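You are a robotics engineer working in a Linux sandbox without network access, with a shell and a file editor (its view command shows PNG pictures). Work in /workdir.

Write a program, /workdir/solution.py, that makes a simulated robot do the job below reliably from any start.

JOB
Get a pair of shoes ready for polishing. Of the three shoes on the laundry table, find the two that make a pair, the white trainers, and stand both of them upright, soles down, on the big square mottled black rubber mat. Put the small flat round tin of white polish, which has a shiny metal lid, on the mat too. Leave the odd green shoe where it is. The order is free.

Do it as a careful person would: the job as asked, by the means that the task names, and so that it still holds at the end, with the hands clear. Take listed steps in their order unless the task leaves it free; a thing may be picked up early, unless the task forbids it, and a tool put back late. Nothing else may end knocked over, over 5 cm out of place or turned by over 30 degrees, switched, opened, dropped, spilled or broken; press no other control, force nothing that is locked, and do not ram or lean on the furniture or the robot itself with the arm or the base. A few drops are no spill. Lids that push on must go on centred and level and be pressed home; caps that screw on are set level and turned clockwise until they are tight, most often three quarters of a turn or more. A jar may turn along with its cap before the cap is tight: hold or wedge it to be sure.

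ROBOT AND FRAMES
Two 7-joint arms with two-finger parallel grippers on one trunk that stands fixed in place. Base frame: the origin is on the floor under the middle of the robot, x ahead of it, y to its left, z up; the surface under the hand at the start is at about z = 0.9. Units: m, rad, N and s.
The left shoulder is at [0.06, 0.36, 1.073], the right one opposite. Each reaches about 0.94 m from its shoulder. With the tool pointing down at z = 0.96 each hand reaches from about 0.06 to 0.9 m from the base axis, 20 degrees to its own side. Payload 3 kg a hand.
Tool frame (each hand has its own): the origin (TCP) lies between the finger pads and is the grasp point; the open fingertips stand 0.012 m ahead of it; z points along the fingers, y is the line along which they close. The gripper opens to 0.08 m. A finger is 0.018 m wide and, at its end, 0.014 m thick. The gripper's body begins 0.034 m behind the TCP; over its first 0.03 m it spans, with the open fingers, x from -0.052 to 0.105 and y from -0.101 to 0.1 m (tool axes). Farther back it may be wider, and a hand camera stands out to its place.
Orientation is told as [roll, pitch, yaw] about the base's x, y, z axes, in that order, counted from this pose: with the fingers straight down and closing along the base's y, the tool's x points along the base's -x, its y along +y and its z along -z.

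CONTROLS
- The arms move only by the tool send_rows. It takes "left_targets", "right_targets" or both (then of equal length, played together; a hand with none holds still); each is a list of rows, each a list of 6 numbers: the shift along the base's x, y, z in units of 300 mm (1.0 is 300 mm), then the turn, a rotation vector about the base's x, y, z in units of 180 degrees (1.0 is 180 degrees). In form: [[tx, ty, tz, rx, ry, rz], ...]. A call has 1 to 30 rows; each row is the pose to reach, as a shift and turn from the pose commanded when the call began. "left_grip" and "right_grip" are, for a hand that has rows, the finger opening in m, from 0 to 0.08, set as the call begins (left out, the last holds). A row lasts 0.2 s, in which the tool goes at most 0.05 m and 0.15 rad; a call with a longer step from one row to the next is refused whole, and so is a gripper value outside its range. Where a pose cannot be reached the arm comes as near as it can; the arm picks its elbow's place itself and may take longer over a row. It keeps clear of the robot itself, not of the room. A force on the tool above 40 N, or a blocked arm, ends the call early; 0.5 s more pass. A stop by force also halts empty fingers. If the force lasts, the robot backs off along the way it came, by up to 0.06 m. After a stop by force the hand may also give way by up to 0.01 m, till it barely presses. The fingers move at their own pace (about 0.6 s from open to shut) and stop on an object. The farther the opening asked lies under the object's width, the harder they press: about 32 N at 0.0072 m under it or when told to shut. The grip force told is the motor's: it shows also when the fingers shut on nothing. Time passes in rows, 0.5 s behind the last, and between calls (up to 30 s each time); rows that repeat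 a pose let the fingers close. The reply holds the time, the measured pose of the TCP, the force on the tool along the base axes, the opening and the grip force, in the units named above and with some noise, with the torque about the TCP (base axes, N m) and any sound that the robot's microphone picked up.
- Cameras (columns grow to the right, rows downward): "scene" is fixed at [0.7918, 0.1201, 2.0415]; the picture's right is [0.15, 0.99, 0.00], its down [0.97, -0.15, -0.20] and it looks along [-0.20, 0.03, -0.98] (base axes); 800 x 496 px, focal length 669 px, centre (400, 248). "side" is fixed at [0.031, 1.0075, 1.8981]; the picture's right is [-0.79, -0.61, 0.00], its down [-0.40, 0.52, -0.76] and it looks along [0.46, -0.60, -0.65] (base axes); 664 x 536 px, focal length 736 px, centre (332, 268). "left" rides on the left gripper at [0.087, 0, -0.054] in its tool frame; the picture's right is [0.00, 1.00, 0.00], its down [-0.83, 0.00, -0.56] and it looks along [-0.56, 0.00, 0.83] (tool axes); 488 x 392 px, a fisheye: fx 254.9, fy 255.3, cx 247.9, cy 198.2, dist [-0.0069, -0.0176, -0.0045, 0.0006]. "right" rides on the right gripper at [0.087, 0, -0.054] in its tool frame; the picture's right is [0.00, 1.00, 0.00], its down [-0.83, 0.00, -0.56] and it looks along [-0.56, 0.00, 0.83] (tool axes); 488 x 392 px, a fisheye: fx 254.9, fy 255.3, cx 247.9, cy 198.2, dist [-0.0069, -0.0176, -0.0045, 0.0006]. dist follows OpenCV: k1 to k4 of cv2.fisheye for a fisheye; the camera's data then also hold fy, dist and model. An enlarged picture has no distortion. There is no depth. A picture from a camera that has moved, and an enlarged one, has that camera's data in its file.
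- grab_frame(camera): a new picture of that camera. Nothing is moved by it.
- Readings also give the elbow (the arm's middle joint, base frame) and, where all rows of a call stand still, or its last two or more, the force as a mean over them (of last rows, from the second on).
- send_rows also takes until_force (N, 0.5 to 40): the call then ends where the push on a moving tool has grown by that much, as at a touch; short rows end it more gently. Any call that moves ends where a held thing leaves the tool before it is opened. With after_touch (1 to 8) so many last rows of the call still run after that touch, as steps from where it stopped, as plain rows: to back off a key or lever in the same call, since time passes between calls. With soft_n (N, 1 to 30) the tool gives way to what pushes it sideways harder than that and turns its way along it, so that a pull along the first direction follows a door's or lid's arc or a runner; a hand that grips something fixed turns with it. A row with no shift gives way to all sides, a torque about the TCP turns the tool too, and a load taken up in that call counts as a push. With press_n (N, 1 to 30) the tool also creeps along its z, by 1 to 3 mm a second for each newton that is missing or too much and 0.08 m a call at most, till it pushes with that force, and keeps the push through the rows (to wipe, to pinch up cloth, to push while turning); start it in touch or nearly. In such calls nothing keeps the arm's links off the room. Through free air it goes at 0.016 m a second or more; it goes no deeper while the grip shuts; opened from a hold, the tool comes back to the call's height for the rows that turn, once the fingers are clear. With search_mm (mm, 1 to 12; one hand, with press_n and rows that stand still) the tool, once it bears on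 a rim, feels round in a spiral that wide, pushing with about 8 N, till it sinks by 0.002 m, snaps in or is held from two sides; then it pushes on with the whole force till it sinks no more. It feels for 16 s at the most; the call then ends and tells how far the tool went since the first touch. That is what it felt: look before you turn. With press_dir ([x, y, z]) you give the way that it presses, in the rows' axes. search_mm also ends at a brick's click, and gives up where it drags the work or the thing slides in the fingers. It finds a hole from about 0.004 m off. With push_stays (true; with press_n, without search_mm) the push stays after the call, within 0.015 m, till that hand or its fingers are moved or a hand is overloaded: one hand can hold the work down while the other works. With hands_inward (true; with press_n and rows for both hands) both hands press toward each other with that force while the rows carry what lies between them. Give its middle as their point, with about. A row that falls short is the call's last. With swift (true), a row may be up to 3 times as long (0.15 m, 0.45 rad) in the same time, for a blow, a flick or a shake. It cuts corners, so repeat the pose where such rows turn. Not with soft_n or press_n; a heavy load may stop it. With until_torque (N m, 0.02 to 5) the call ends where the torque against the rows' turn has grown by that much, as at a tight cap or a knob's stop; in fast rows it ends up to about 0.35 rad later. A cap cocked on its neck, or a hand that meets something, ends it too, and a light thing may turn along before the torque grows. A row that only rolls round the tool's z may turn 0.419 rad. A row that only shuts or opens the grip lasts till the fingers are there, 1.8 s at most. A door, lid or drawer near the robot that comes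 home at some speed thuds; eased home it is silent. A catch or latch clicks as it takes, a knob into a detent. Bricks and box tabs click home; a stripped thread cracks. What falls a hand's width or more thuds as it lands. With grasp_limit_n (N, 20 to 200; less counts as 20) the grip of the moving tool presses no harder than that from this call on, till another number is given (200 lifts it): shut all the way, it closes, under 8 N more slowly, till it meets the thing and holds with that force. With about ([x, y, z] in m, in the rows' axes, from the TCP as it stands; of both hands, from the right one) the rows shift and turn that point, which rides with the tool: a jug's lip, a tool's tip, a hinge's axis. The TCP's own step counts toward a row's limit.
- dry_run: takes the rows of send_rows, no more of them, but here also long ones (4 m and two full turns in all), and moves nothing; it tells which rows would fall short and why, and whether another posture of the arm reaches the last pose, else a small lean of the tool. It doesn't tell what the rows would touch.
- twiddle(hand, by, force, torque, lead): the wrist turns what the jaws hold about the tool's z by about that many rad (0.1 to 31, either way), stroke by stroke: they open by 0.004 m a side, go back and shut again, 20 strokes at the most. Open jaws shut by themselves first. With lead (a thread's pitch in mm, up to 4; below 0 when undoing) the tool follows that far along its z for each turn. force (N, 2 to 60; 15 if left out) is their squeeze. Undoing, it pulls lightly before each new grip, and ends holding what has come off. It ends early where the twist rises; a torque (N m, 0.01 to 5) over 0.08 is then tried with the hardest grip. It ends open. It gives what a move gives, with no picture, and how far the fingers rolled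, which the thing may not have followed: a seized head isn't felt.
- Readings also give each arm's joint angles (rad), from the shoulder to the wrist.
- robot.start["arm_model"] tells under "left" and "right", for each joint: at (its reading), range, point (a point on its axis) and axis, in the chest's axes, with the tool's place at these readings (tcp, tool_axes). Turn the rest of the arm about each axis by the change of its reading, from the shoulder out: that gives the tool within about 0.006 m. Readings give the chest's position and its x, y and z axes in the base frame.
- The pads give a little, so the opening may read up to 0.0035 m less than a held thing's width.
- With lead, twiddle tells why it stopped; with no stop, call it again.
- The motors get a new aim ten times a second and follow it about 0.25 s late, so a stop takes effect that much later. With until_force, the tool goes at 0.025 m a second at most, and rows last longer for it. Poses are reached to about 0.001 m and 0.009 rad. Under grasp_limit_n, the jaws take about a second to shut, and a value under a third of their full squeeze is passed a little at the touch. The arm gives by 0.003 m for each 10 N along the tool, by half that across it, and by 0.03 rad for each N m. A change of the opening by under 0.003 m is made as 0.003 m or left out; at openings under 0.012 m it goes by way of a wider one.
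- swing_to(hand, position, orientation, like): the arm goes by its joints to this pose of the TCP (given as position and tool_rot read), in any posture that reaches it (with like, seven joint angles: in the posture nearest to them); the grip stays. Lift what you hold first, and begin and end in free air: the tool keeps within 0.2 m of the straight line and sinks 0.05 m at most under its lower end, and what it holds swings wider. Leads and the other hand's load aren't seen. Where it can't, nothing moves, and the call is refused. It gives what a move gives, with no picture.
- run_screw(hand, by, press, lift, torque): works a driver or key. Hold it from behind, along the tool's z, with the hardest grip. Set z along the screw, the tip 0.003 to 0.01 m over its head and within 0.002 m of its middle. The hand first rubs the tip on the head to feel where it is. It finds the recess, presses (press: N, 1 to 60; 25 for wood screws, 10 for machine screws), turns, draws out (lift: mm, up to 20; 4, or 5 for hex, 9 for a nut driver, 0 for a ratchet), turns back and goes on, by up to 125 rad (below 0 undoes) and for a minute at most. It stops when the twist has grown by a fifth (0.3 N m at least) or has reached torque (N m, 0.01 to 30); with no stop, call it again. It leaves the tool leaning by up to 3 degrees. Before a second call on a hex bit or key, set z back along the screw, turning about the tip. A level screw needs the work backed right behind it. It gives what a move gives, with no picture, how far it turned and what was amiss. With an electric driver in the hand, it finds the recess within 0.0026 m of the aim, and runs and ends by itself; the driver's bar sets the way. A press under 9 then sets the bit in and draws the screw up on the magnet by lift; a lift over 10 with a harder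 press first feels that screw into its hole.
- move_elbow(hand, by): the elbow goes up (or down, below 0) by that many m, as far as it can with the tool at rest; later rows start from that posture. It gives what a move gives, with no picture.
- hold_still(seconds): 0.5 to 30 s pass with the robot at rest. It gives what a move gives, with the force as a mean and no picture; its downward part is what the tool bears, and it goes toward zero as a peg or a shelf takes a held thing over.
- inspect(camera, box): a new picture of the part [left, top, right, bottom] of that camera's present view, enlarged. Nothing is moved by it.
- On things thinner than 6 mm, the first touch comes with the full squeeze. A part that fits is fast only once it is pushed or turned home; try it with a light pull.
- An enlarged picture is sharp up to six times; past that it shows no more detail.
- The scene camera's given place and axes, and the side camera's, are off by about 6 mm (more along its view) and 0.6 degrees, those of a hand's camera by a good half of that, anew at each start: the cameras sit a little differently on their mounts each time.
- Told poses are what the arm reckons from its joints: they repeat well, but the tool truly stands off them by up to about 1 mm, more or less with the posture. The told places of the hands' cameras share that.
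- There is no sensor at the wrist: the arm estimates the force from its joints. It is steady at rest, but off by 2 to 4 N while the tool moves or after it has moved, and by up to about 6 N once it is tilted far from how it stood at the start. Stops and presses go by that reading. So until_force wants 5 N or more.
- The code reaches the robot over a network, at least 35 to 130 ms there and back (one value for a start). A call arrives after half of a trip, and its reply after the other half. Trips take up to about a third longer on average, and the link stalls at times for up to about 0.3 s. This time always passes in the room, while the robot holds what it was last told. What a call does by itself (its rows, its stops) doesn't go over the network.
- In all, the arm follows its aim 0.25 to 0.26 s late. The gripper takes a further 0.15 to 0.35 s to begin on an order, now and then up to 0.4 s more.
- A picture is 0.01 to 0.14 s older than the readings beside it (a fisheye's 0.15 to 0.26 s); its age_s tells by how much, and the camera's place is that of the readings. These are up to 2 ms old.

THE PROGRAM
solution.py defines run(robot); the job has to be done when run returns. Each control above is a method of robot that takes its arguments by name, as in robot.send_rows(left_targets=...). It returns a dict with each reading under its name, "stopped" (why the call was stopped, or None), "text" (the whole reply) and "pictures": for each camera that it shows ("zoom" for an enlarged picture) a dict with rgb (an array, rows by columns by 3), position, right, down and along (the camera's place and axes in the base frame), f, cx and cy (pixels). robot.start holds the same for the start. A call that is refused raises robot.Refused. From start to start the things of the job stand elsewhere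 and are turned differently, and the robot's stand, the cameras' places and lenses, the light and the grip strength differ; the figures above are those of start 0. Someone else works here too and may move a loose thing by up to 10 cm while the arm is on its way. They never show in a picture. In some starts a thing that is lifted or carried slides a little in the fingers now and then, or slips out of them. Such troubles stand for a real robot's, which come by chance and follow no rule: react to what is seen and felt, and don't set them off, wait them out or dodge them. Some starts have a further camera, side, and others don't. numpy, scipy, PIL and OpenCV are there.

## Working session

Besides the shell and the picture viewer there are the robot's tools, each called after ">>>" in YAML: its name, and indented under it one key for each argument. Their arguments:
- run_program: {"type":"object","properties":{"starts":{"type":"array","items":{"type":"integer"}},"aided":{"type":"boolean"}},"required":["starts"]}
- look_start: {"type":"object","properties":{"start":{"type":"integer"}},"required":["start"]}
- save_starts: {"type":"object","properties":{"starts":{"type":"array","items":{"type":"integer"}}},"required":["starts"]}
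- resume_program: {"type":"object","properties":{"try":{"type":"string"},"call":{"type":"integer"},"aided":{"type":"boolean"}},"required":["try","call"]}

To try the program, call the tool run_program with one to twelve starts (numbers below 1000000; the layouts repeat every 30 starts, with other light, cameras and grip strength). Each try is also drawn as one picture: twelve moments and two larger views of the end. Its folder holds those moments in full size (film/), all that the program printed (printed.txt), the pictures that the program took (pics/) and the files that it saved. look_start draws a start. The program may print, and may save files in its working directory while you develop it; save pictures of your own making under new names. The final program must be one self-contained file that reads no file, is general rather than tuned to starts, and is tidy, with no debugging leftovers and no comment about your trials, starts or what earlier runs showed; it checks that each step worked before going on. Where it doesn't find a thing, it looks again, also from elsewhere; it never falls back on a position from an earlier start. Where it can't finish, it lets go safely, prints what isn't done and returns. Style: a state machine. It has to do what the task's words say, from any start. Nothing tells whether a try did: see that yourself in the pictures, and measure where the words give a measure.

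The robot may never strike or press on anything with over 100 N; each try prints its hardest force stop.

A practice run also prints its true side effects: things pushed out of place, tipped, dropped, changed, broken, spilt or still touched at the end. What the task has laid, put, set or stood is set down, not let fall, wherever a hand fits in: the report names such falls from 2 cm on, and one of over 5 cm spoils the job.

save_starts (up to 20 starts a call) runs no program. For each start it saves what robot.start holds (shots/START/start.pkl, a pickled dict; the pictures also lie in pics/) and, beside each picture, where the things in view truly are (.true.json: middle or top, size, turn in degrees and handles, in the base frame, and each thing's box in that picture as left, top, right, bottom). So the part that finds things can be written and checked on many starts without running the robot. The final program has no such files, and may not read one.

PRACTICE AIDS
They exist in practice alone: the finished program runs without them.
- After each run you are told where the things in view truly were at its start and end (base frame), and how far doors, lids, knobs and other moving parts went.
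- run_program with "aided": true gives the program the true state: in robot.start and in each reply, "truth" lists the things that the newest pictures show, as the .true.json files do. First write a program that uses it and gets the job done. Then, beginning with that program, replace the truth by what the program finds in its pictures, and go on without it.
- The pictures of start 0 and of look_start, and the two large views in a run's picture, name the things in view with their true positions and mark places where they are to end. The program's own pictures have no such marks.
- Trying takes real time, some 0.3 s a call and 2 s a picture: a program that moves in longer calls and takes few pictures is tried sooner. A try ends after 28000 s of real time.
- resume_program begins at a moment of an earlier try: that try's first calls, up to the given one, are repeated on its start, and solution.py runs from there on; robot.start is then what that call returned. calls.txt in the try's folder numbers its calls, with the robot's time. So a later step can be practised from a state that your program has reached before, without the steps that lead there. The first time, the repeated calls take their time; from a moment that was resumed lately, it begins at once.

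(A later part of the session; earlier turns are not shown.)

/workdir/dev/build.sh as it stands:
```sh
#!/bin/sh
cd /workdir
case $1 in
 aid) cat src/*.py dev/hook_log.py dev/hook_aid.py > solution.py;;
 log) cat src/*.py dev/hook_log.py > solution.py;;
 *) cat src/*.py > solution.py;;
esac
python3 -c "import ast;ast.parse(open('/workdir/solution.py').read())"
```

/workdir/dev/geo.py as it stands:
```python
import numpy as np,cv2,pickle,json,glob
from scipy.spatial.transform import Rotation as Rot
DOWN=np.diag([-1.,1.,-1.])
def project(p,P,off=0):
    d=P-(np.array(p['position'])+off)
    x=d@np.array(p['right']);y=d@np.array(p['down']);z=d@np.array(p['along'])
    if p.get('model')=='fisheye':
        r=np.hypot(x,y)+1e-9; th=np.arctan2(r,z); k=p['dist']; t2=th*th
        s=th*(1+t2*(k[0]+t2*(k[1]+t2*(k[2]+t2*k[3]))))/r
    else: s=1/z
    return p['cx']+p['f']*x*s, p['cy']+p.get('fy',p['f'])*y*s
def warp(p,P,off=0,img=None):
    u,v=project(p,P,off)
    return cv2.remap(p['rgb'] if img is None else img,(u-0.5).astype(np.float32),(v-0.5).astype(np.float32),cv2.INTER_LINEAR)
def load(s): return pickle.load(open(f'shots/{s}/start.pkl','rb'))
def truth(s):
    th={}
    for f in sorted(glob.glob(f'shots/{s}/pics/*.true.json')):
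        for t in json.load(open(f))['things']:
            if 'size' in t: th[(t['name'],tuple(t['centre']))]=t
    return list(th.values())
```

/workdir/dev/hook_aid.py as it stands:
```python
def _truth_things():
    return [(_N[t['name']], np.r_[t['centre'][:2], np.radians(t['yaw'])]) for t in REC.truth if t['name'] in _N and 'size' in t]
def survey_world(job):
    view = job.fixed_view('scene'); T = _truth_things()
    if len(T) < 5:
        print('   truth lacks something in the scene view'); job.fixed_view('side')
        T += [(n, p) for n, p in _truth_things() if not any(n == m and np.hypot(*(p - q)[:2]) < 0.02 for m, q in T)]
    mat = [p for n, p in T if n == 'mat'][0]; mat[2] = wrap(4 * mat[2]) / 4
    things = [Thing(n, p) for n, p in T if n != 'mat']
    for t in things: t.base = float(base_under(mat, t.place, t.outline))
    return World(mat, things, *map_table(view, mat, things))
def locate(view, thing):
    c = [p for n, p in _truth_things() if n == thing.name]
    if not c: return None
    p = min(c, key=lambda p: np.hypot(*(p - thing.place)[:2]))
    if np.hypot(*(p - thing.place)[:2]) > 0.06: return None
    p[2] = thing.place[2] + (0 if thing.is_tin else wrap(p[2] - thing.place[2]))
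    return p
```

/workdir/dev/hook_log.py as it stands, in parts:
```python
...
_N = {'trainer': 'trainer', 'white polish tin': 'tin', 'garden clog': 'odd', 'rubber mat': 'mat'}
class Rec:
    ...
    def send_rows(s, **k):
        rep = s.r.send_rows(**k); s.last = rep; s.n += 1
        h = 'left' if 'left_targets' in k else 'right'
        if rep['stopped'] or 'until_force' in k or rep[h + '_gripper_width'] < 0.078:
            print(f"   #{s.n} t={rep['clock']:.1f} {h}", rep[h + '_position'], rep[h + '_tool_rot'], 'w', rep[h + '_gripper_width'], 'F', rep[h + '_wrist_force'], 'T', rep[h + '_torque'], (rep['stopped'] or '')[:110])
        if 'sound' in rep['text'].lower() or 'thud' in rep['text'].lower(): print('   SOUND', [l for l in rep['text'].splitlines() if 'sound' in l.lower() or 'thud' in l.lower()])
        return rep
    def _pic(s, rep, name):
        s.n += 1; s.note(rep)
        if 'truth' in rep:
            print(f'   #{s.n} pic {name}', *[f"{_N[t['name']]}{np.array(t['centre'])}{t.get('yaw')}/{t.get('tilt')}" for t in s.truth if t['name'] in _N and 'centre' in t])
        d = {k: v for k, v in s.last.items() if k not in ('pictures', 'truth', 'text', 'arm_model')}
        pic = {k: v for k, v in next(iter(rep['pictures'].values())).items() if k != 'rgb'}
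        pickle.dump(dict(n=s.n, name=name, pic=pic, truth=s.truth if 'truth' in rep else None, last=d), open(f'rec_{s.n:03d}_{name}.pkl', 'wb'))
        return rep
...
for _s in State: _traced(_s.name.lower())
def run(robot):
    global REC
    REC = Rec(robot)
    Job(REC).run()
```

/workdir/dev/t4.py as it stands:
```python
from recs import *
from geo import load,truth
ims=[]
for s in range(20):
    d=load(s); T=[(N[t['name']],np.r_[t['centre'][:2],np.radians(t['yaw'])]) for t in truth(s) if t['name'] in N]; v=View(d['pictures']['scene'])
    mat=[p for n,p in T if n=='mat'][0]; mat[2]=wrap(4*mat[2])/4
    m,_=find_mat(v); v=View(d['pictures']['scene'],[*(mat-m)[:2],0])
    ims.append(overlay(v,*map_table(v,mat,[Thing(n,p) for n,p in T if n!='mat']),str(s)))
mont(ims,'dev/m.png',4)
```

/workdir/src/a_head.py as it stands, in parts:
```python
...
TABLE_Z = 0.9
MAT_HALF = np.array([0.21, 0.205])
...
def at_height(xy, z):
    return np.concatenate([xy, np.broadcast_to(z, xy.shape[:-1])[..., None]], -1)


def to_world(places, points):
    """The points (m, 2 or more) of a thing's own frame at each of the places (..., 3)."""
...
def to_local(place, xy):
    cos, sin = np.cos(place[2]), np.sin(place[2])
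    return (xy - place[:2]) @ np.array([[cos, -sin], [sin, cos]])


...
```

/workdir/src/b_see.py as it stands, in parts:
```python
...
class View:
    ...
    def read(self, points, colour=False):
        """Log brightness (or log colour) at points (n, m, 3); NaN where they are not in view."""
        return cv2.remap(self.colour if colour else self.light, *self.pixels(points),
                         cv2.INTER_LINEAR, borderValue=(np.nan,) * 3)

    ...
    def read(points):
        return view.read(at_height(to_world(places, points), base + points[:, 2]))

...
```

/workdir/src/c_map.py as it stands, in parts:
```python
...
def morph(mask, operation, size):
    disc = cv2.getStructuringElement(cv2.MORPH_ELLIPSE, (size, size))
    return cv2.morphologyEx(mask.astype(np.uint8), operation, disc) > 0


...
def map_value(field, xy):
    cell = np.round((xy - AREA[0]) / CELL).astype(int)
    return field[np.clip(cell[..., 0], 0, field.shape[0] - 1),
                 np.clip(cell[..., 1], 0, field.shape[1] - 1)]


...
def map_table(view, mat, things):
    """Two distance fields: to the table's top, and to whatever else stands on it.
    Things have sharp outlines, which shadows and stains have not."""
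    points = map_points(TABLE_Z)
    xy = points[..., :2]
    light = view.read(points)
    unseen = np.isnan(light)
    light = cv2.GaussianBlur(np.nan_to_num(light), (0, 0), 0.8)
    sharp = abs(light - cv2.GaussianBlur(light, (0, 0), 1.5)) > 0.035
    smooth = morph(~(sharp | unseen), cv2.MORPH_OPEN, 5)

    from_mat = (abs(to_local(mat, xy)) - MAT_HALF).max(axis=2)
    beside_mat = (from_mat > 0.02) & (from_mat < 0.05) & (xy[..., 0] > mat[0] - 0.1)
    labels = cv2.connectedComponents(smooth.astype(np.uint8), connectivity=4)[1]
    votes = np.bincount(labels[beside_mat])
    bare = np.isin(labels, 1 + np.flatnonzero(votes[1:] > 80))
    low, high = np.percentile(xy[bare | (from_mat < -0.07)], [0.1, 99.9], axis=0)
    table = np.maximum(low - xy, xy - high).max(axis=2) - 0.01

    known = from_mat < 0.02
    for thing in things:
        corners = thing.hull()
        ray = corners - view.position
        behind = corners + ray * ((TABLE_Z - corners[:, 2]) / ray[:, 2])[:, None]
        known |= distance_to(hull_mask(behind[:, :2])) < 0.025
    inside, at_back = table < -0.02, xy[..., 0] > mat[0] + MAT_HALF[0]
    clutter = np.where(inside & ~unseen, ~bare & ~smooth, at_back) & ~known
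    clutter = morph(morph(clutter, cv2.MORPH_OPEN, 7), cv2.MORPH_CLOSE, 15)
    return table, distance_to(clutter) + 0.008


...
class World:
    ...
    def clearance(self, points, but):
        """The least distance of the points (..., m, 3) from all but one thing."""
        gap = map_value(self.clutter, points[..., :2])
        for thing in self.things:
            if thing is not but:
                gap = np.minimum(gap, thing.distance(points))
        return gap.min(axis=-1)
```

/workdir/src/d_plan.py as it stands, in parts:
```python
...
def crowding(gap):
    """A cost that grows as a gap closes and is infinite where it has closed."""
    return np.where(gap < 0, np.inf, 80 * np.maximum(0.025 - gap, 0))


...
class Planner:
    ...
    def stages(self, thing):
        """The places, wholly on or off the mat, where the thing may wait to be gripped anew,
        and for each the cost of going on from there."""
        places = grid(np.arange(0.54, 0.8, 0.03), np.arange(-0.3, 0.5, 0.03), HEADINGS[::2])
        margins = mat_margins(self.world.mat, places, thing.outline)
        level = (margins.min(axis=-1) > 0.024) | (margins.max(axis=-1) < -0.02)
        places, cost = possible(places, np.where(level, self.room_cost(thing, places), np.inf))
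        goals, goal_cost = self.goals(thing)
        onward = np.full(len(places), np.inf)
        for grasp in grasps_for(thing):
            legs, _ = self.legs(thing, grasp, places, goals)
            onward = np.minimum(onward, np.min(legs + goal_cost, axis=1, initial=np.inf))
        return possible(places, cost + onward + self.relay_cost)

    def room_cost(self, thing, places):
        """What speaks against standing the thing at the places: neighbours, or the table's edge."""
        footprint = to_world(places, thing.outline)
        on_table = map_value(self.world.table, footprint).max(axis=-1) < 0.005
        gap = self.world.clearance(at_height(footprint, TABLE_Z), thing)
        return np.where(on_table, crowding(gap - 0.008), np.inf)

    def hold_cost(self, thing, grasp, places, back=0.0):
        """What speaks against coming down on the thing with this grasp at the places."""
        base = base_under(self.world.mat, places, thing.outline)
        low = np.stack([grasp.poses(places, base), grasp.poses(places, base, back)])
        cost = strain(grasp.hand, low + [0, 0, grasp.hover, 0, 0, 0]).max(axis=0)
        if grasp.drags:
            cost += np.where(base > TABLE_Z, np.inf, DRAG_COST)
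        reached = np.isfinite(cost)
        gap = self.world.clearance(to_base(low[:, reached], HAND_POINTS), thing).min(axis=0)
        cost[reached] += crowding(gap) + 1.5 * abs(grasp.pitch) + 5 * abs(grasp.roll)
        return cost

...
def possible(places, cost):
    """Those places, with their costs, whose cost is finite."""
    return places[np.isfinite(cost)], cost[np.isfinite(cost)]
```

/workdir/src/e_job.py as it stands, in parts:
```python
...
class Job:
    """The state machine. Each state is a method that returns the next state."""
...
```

View /workdir/dev/m.png

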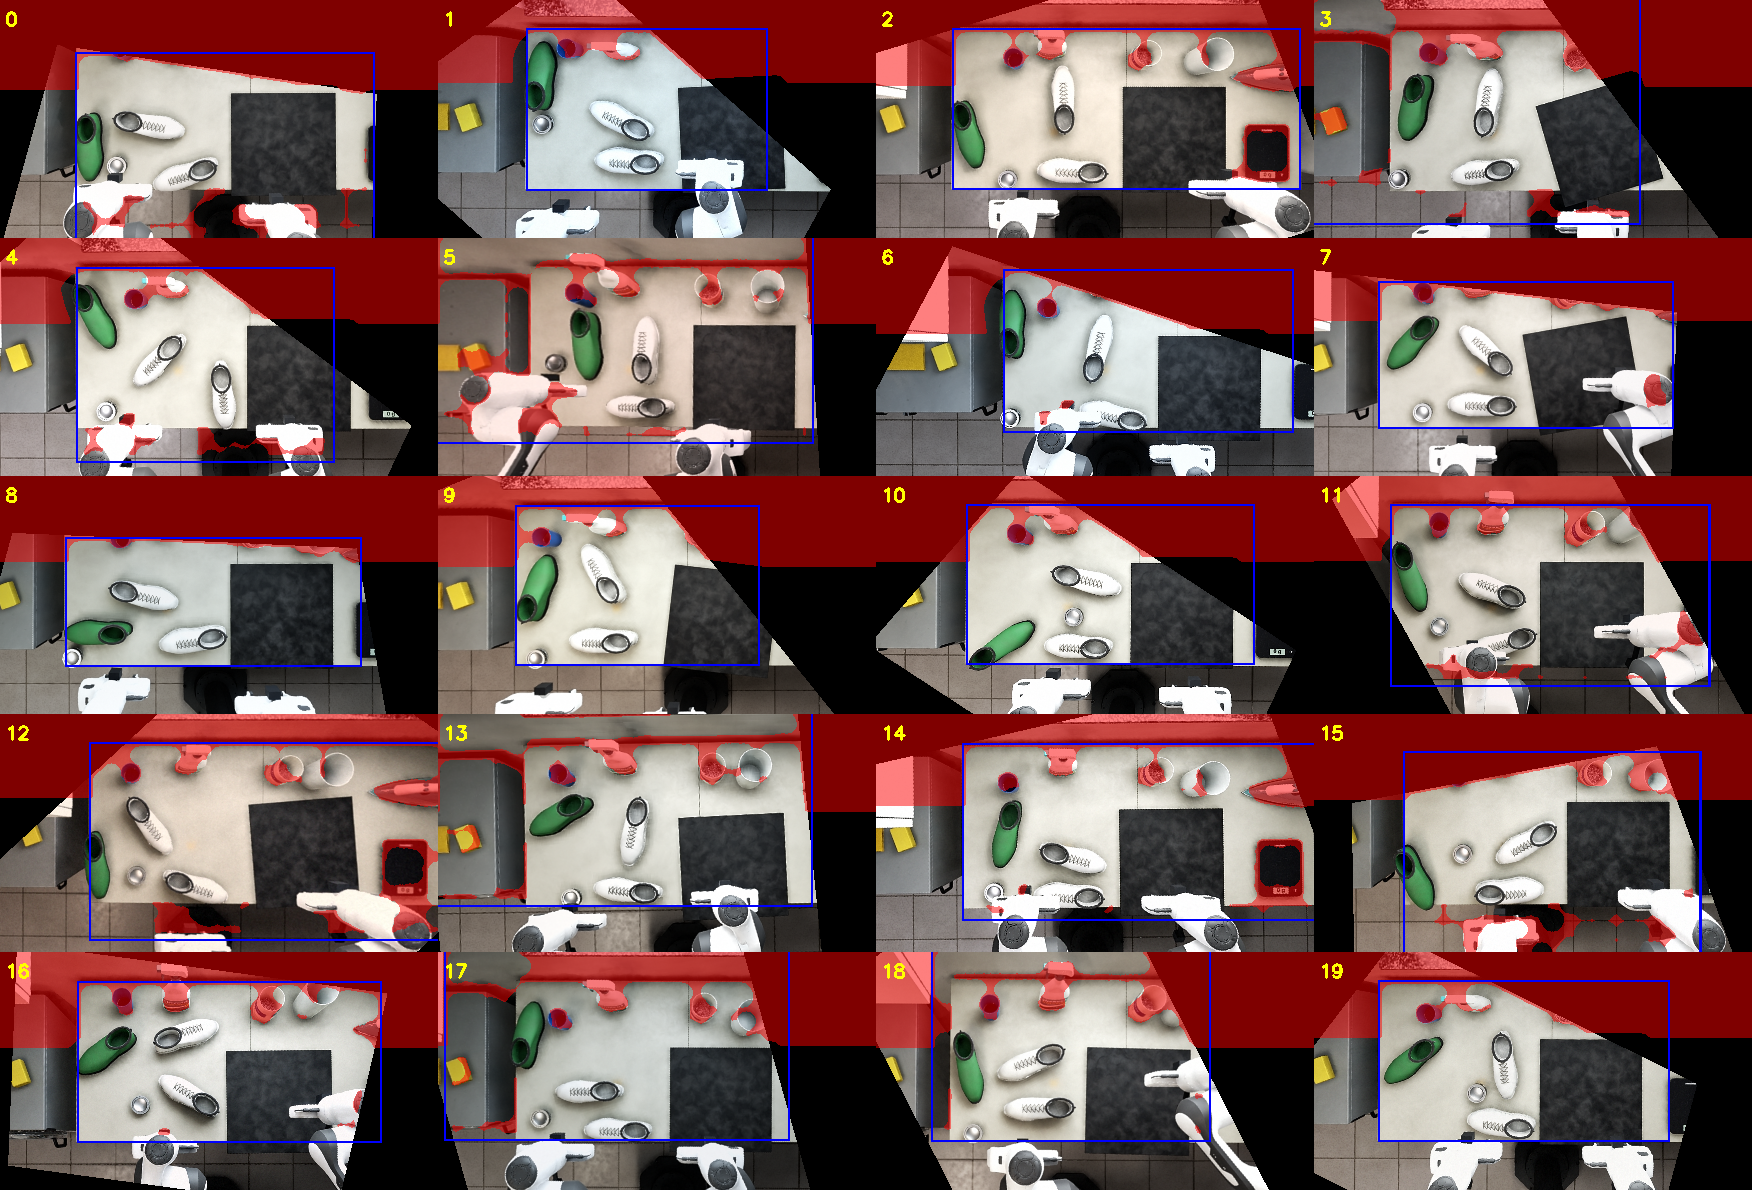

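```bash
cd /workdir; python3 - <<'E'
s=open('src/c_map.py').read()
a=s.index('    smooth = morph('); b=s.index('    known = from_mat')
s=s[:a]+'''
    from_mat = (abs(to_local(mat, xy)) - MAT_HALF).max(axis=2)
    beside_mat = (from_mat > 0.02) & (from_mat < 0.06) & (xy[..., 0] > mat[0] - 0.1) & ~unseen
    shade = np.median(light[beside_mat]) - light
    bare = morph(~sharp & ~unseen & (shade < 0.7), cv2.MORPH_OPEN, 5)
    top = morph(bare & (abs(shade) < 0.35), cv2.MORPH_OPEN, 7)
    labels = cv2.connectedComponents(top.astype(np.uint8), connectivity=4)[1]
    top &= labels == np.bincount(labels[top & beside_mat], minlength=1).argmax()
    covered = np.vstack([xy[top], mat[:2] + MAT_HALF * [(1, 1), (0, -1)]])
    table = np.maximum(covered.min(axis=0) - xy, xy - covered.max(axis=0)).max(axis=2) - 0.01

'''+s[b:]
s=s.replace("np.where(inside & ~unseen, ~bare & ~smooth, at_back) & ~known","np.where(inside & ~unseen, ~bare, at_back) & ~known")
open('src/c_map.py','w').write(s)
s=open('src/d_plan.py').read()
s=s.replace('''        places, cost = possible(places, np.where(level, self.room_cost(thing, places), np.inf))
''','''        level &= map_value(self.world.table, to_world(places, thing.outline)).max(axis=-1) < 0
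        places, cost = possible(places, np.where(level, self.room_cost(thing, places), np.inf))
''')
a=s.index('    def room_cost'); b=s.index('    def hold_cost')
s=s[:a]+'''    def room_cost(self, thing, places):
        """What the neighbours have against the thing standing at the places."""
        footprint = at_height(to_world(places, thing.outline), TABLE_Z)
        return crowding(self.world.clearance(footprint, thing) - 0.008)

'''+s[b:]
open('src/d_plan.py','w').write(s)
E
python3 dev/t4.py
```

```text
(no output)
```

View /workdir/dev/m.png

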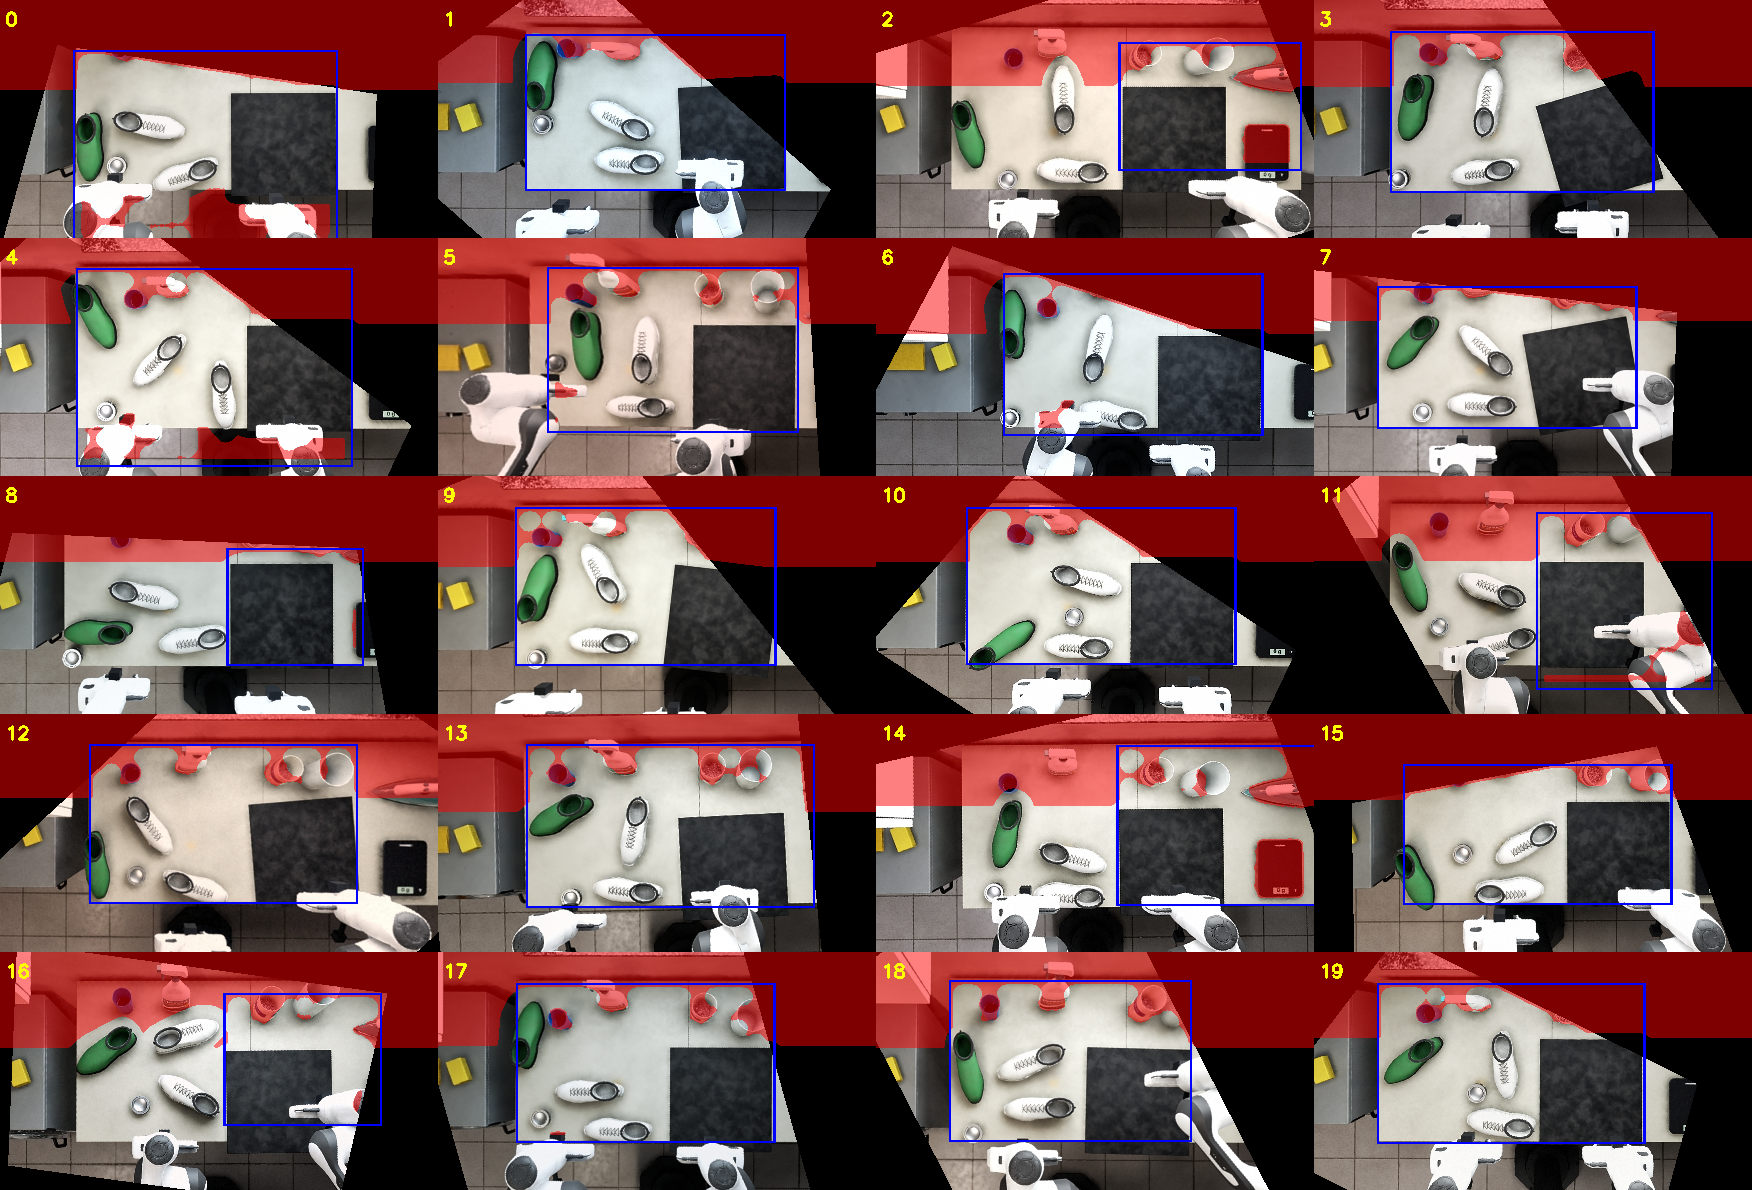

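```bash
cd /workdir; python3 - <<'E'
s=open('src/c_map.py').read()
s=s.replace('''    top &= labels == np.bincount(labels[top & beside_mat], minlength=1).argmax()
    covered = np.vstack([xy[top], mat[:2] + MAT_HALF * [(1, 1), (0, -1)]])
''','''    top = np.isin(labels, np.flatnonzero(np.bincount(labels[top & beside_mat]) > 60))
    covered = np.vstack([xy[top], mat[:2] + MAT_HALF * [(1, 1), (0, -1)],
                         *(thing.place[:2] for thing in things)])
''')
open('src/c_map.py','w').write(s)
s=open('dev/hook_log.py').read()
s=s.replace("(rep['stopped'] or '')[:110])","(rep['stopped'] or '').replace('the force on the tool changed by as much as was asked','TOUCH').replace('the commanded pose','cp')[:150])")
s=s.replace("""            print(f'   #{s.n} pic {name}', *[f"{_N[t['name']]}{np.array(t['centre'])}{t.get('yaw')}/{t.get('tilt')}" for t in s.truth if t['name'] in _N and 'centre' in t])""",
"""            now = [f"{_N[t['name']]}{np.array(t['centre'])}{t.get('yaw')}/{t.get('tilt')}" for t in s.truth if t['name'] in _N and 'centre' in t]
            print(f'   #{s.n} pic {name}', *[x for x in now if x not in s.seen]); s.seen.update(dict.fromkeys(now))""")
s=s.replace("""def run(robot):
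    global REC
    REC = Rec(robot)
    Job(REC).run()""","""_print = print
def run(robot):
    global REC, print
    log = open('log.txt', 'w')
    def print(*a):
        _print(*a, file=log, flush=True)
        if a and not str(a[0]).startswith(('   ', 'PLAN', 'AIM', 'SURVEY', 'CALIB')): _print(*a)
    REC = Rec(robot)
    Job(REC).run()""")
open('dev/hook_log.py','w').write(s)
E
dev/build.sh aid
```

```text
(no output)
```

>>> run_program:
  starts: [16,1,2,3,4,5]
  aided: true

```text
start 16: the program ran to its end; ended at 196 s after 107 calls; force stops 0; side effects: none; picture: runs/008_start16/film.png
truly, at the start (base frame, m): white polish tin middle [0.634, 0.389, 0.912], turned 79.0 degrees; rubber mat middle [0.648, -0.163, 0.904], turned 91.0 degrees; trainer middle [0.669, 0.199, 0.945], turned 58.0 degrees; trainer middle [0.903, 0.209, 0.945], turned -70.0 degrees; garden clog middle [0.838, 0.523, 0.945], turned 123.0 degrees; kitchen scale middle [0.638, -0.6, 0.909], turned -90.0 degrees
truly, at the end (base frame, m): white polish tin middle [0.546, -0.03, 0.92], turned 77.0 degrees; rubber mat middle [0.648, -0.163, 0.904], turned 91.0 degrees; trainer middle [0.61, -0.268, 0.953], turned 1.0 degrees; trainer middle [0.65, -0.148, 0.953], turned 2.0 degrees; garden clog middle [0.838, 0.523, 0.945], turned 123.0 degrees; kitchen scale tare button middle [0.552, -0.655, 0.919], slid to -0.0 (shut 0.0, open 0.002); kitchen scale middle [0.638, -0.6, 0.909], turned -90.0 degrees
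truly, parts that move: kitchen scale tare button slides from 0 (shut) to 2 (open) mm: -0 at the start, -0 to -0 on the way, -0 at the end; spray bottle trigger turns from 0 (shut) to 20 (open) degrees: -0 at the start, -0 to -0 on the way, -0 at the end
tin: the grip missed it
Both trainers and the tin are on the mat.

start 1: the program ran to its end; ended at 209 s after 109 calls; force stops 0; side effects: none; picture: runs/008_start1/film.png
truly, at the start (base frame, m): white polish tin middle [0.753, 0.521, 0.912], turned 90.0 degrees; rubber mat middle [0.701, -0.222, 0.904], turned 3.0 degrees; trainer middle [0.617, 0.18, 0.945], turned 90.0 degrees; trainer middle [0.775, 0.21, 0.945], turned 67.0 degrees; garden clog middle [0.942, 0.517, 0.945], turned 0.0 degrees; softener salt tub middle [1.008, -0.15, 0.96], turned 0.0 degrees; measuring beaker middle [1.045, -0.32, 0.975], turned 0.0 degrees
truly, at the end (base frame, m): white polish tin middle [0.595, -0.094, 0.92], turned 6.0 degrees; rubber mat middle [0.701, -0.222, 0.904], turned 3.0 degrees; trainer middle [0.709, -0.349, 0.953], turned 3.0 degrees; trainer middle [0.659, -0.201, 0.953], turned 1.0 degrees; garden clog middle [0.942, 0.517, 0.945], turned 0.0 degrees; kitchen scale tare button middle [0.552, -0.705, 0.919], slid to -0.0 (shut 0.0, open 0.002); kitchen scale middle [0.638, -0.65, 0.909], turned -90.0 degrees
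truly, parts that move: kitchen scale tare button slides from 0 (shut) to 2 (open) mm: -0 at the start, -0 to -0 on the way, -0 at the end; spray bottle trigger turns from 0 (shut) to 20 (open) degrees: -0 at the start, -0 to -0 on the way, -0 at the end; iron heat dial turns from 0 (shut) to 270 (open) degrees: 0 at the start, 0 to 0 on the way, 0 at the end
trainer: it slipped out of the fingers
tin: it slipped out of the fingers
Both trainers and the tin are on the mat.

start 2: the program ran to its end; ended at 238 s after 122 calls; force stops 0; side effects: none; picture: runs/008_start2/film.png
truly, at the start (base frame, m): white polish tin middle [0.532, 0.421, 0.912], turned 16.0 degrees; rubber mat middle [0.69, -0.239, 0.904], turned 0.0 degrees; trainer middle [0.57, 0.171, 0.945], turned 90.0 degrees; trainer middle [0.845, 0.204, 0.945], turned 1.0 degrees; garden clog middle [0.71, 0.569, 0.945], turned -168.0 degrees
truly, at the end (base frame, m): white polish tin middle [0.591, -0.104, 0.92], turned 15.0 degrees; rubber mat middle [0.69, -0.239, 0.904], turned 0.0 degrees; trainer middle [0.69, -0.234, 0.953], turned 0.0 degrees; trainer middle [0.694, -0.365, 0.953], turned -1.0 degrees; garden clog middle [0.71, 0.569, 0.945], turned -168.0 degrees; kitchen scale tare button middle [0.552, -0.655, 0.919], slid to -0.0 (shut 0.0, open 0.002); kitchen scale middle [0.638, -0.6, 0.909], turned -90.0 degrees
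truly, parts that move: kitchen scale tare button slides from 0 (shut) to 2 (open) mm: -0 at the start, -0 to -0 on the way, -0 at the end; iron heat dial turns from 0 (shut) to 270 (open) degrees: 0 at the start, 0 to 0 on the way, 0 at the end
trainer: it is no longer there
trainer: it slipped out of the fingers
Both trainers and the tin are on the mat.

start 3: the program ran to its end; ended at 194 s after 103 calls; force stops 0; side effects: none; picture: runs/008_start3/film.png
truly, at the start (base frame, m): white polish tin middle [0.542, 0.601, 0.912], turned 131.0 degrees; rubber mat middle [0.683, -0.192, 0.904], turned -164.0 degrees; trainer middle [0.574, 0.259, 0.945], turned 99.0 degrees; trainer middle [0.842, 0.24, 0.945], turned -5.0 degrees; garden clog middle [0.823, 0.529, 0.945], turned 162.0 degrees
truly, at the end (base frame, m): white polish tin middle [0.551, -0.08, 0.92], turned 133.0 degrees; rubber mat middle [0.683, -0.192, 0.904], turned -164.0 degrees; trainer middle [0.719, -0.313, 0.953], turned 16.0 degrees; trainer middle [0.684, -0.19, 0.953], turned 13.0 degrees; garden clog middle [0.823, 0.529, 0.945], turned 162.0 degrees; kitchen scale tare button middle [0.552, -0.655, 0.919], slid to -0.0 (shut 0.0, open 0.002); kitchen scale middle [0.638, -0.6, 0.909], turned -90.0 degrees
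truly, parts that move: kitchen scale tare button slides from 0 (shut) to 2 (open) mm: -0 at the start, -0 to -0 on the way, -0 at the end; iron heat dial turns from 0 (shut) to 270 (open) degrees: 0 at the start, 0 to 0 on the way, 0 at the end; spray bottle trigger turns from 0 (shut) to 20 (open) degrees: -0 at the start, -0 to -0 on the way, -0 at the end; tumble dryer start button slides from 0 (shut) to 2 (open) mm: -0 at the start, -0 to -0 on the way, -0 at the end; tumble dryer power button slides from 0 (shut) to 2 (open) mm: -0 at the start, -0 to -0 on the way, -0 at the end
trainer: it is no longer there
tin: it could not be carried all the way
Both trainers and the tin are on the mat.

start 4: the program ran to its end; ended at 155 s after 84 calls; force stops 0; side effects: none; picture: runs/008_start4/film.png
truly, at the start (base frame, m): white polish tin middle [0.562, 0.518, 0.912], turned -51.0 degrees; rubber mat middle [0.69, -0.243, 0.904], turned 0.0 degrees; trainer middle [0.628, 0.056, 0.945], turned -175.0 degrees; trainer middle [0.764, 0.306, 0.945], turned 134.0 degrees; garden clog middle [0.935, 0.551, 0.945], turned -156.0 degrees
truly, at the end (base frame, m): white polish tin middle [0.591, -0.107, 0.92], turned -50.0 degrees; rubber mat middle [0.69, -0.243, 0.904], turned 0.0 degrees; trainer middle [0.69, -0.369, 0.953], turned -180.0 degrees; trainer middle [0.652, -0.241, 0.953], turned -4.0 degrees; garden clog middle [0.935, 0.551, 0.945], turned -156.0 degrees; kitchen scale tare button middle [0.552, -0.655, 0.919], slid to -0.0 (shut 0.0, open 0.002); kitchen scale middle [0.638, -0.6, 0.909], turned -90.0 degrees
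truly, parts that move: kitchen scale tare button slides from 0 (shut) to 2 (open) mm: -0 at the start, -0 to -0 on the way, -0 at the end; spray bottle trigger turns from 0 (shut) to 20 (open) degrees: -0 at the start, -0 to -0 on the way, -0 at the end; iron heat dial turns from 0 (shut) to 270 (open) degrees: 0 at the start, 0 to 0 on the way, 0 at the end
trainer: it is no longer there
Both trainers and the tin are on the mat.

start 5: the program ran to its end; ended at 145 s after 73 calls; force stops 0; side effects: none; picture: runs/008_start5/film.png
truly, at the start (base frame, m): white polish tin middle [0.742, 0.48, 0.912], turned 42.0 degrees; rubber mat middle [0.69, -0.275, 0.904], turned 0.0 degrees; trainer middle [0.57, 0.135, 0.945], turned 90.0 degrees; trainer middle [0.793, 0.105, 0.945], turned 1.0 degrees; garden clog middle [0.809, 0.338, 0.945], turned 178.0 degrees; detergent cup middle [0.998, 0.355, 0.943], turned 0.0 degrees; spray bottle trigger middle [1.038, 0.237, 1.125], turned to -0.0 degrees (shut 0.0, open 20.0); spray bottle middle [1.038, 0.2, 1.035], turned -90.0 degrees
truly, at the end (base frame, m): white polish tin middle [0.589, -0.14, 0.92], turned 42.0 degrees; rubber mat middle [0.69, -0.275, 0.904], turned 0.0 degrees; trainer middle [0.691, -0.398, 0.953], turned 0.0 degrees; trainer middle [0.691, -0.27, 0.953], turned 0.0 degrees; garden clog middle [0.809, 0.338, 0.945], turned 178.0 degrees; kitchen scale tare button middle [0.552, -0.705, 0.919], slid to -0.0 (shut 0.0, open 0.002); kitchen scale middle [0.638, -0.65, 0.909], turned -90.0 degrees
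truly, parts that move: spray bottle trigger turns from 0 (shut) to 20 (open) degrees: -0 at the start, -0 to -0 on the way, -0 at the end; kitchen scale tare button slides from 0 (shut) to 2 (open) mm: -0 at the start, -0 to -0 on the way, -0 at the end
Both trainers and the tin are on the mat.
```

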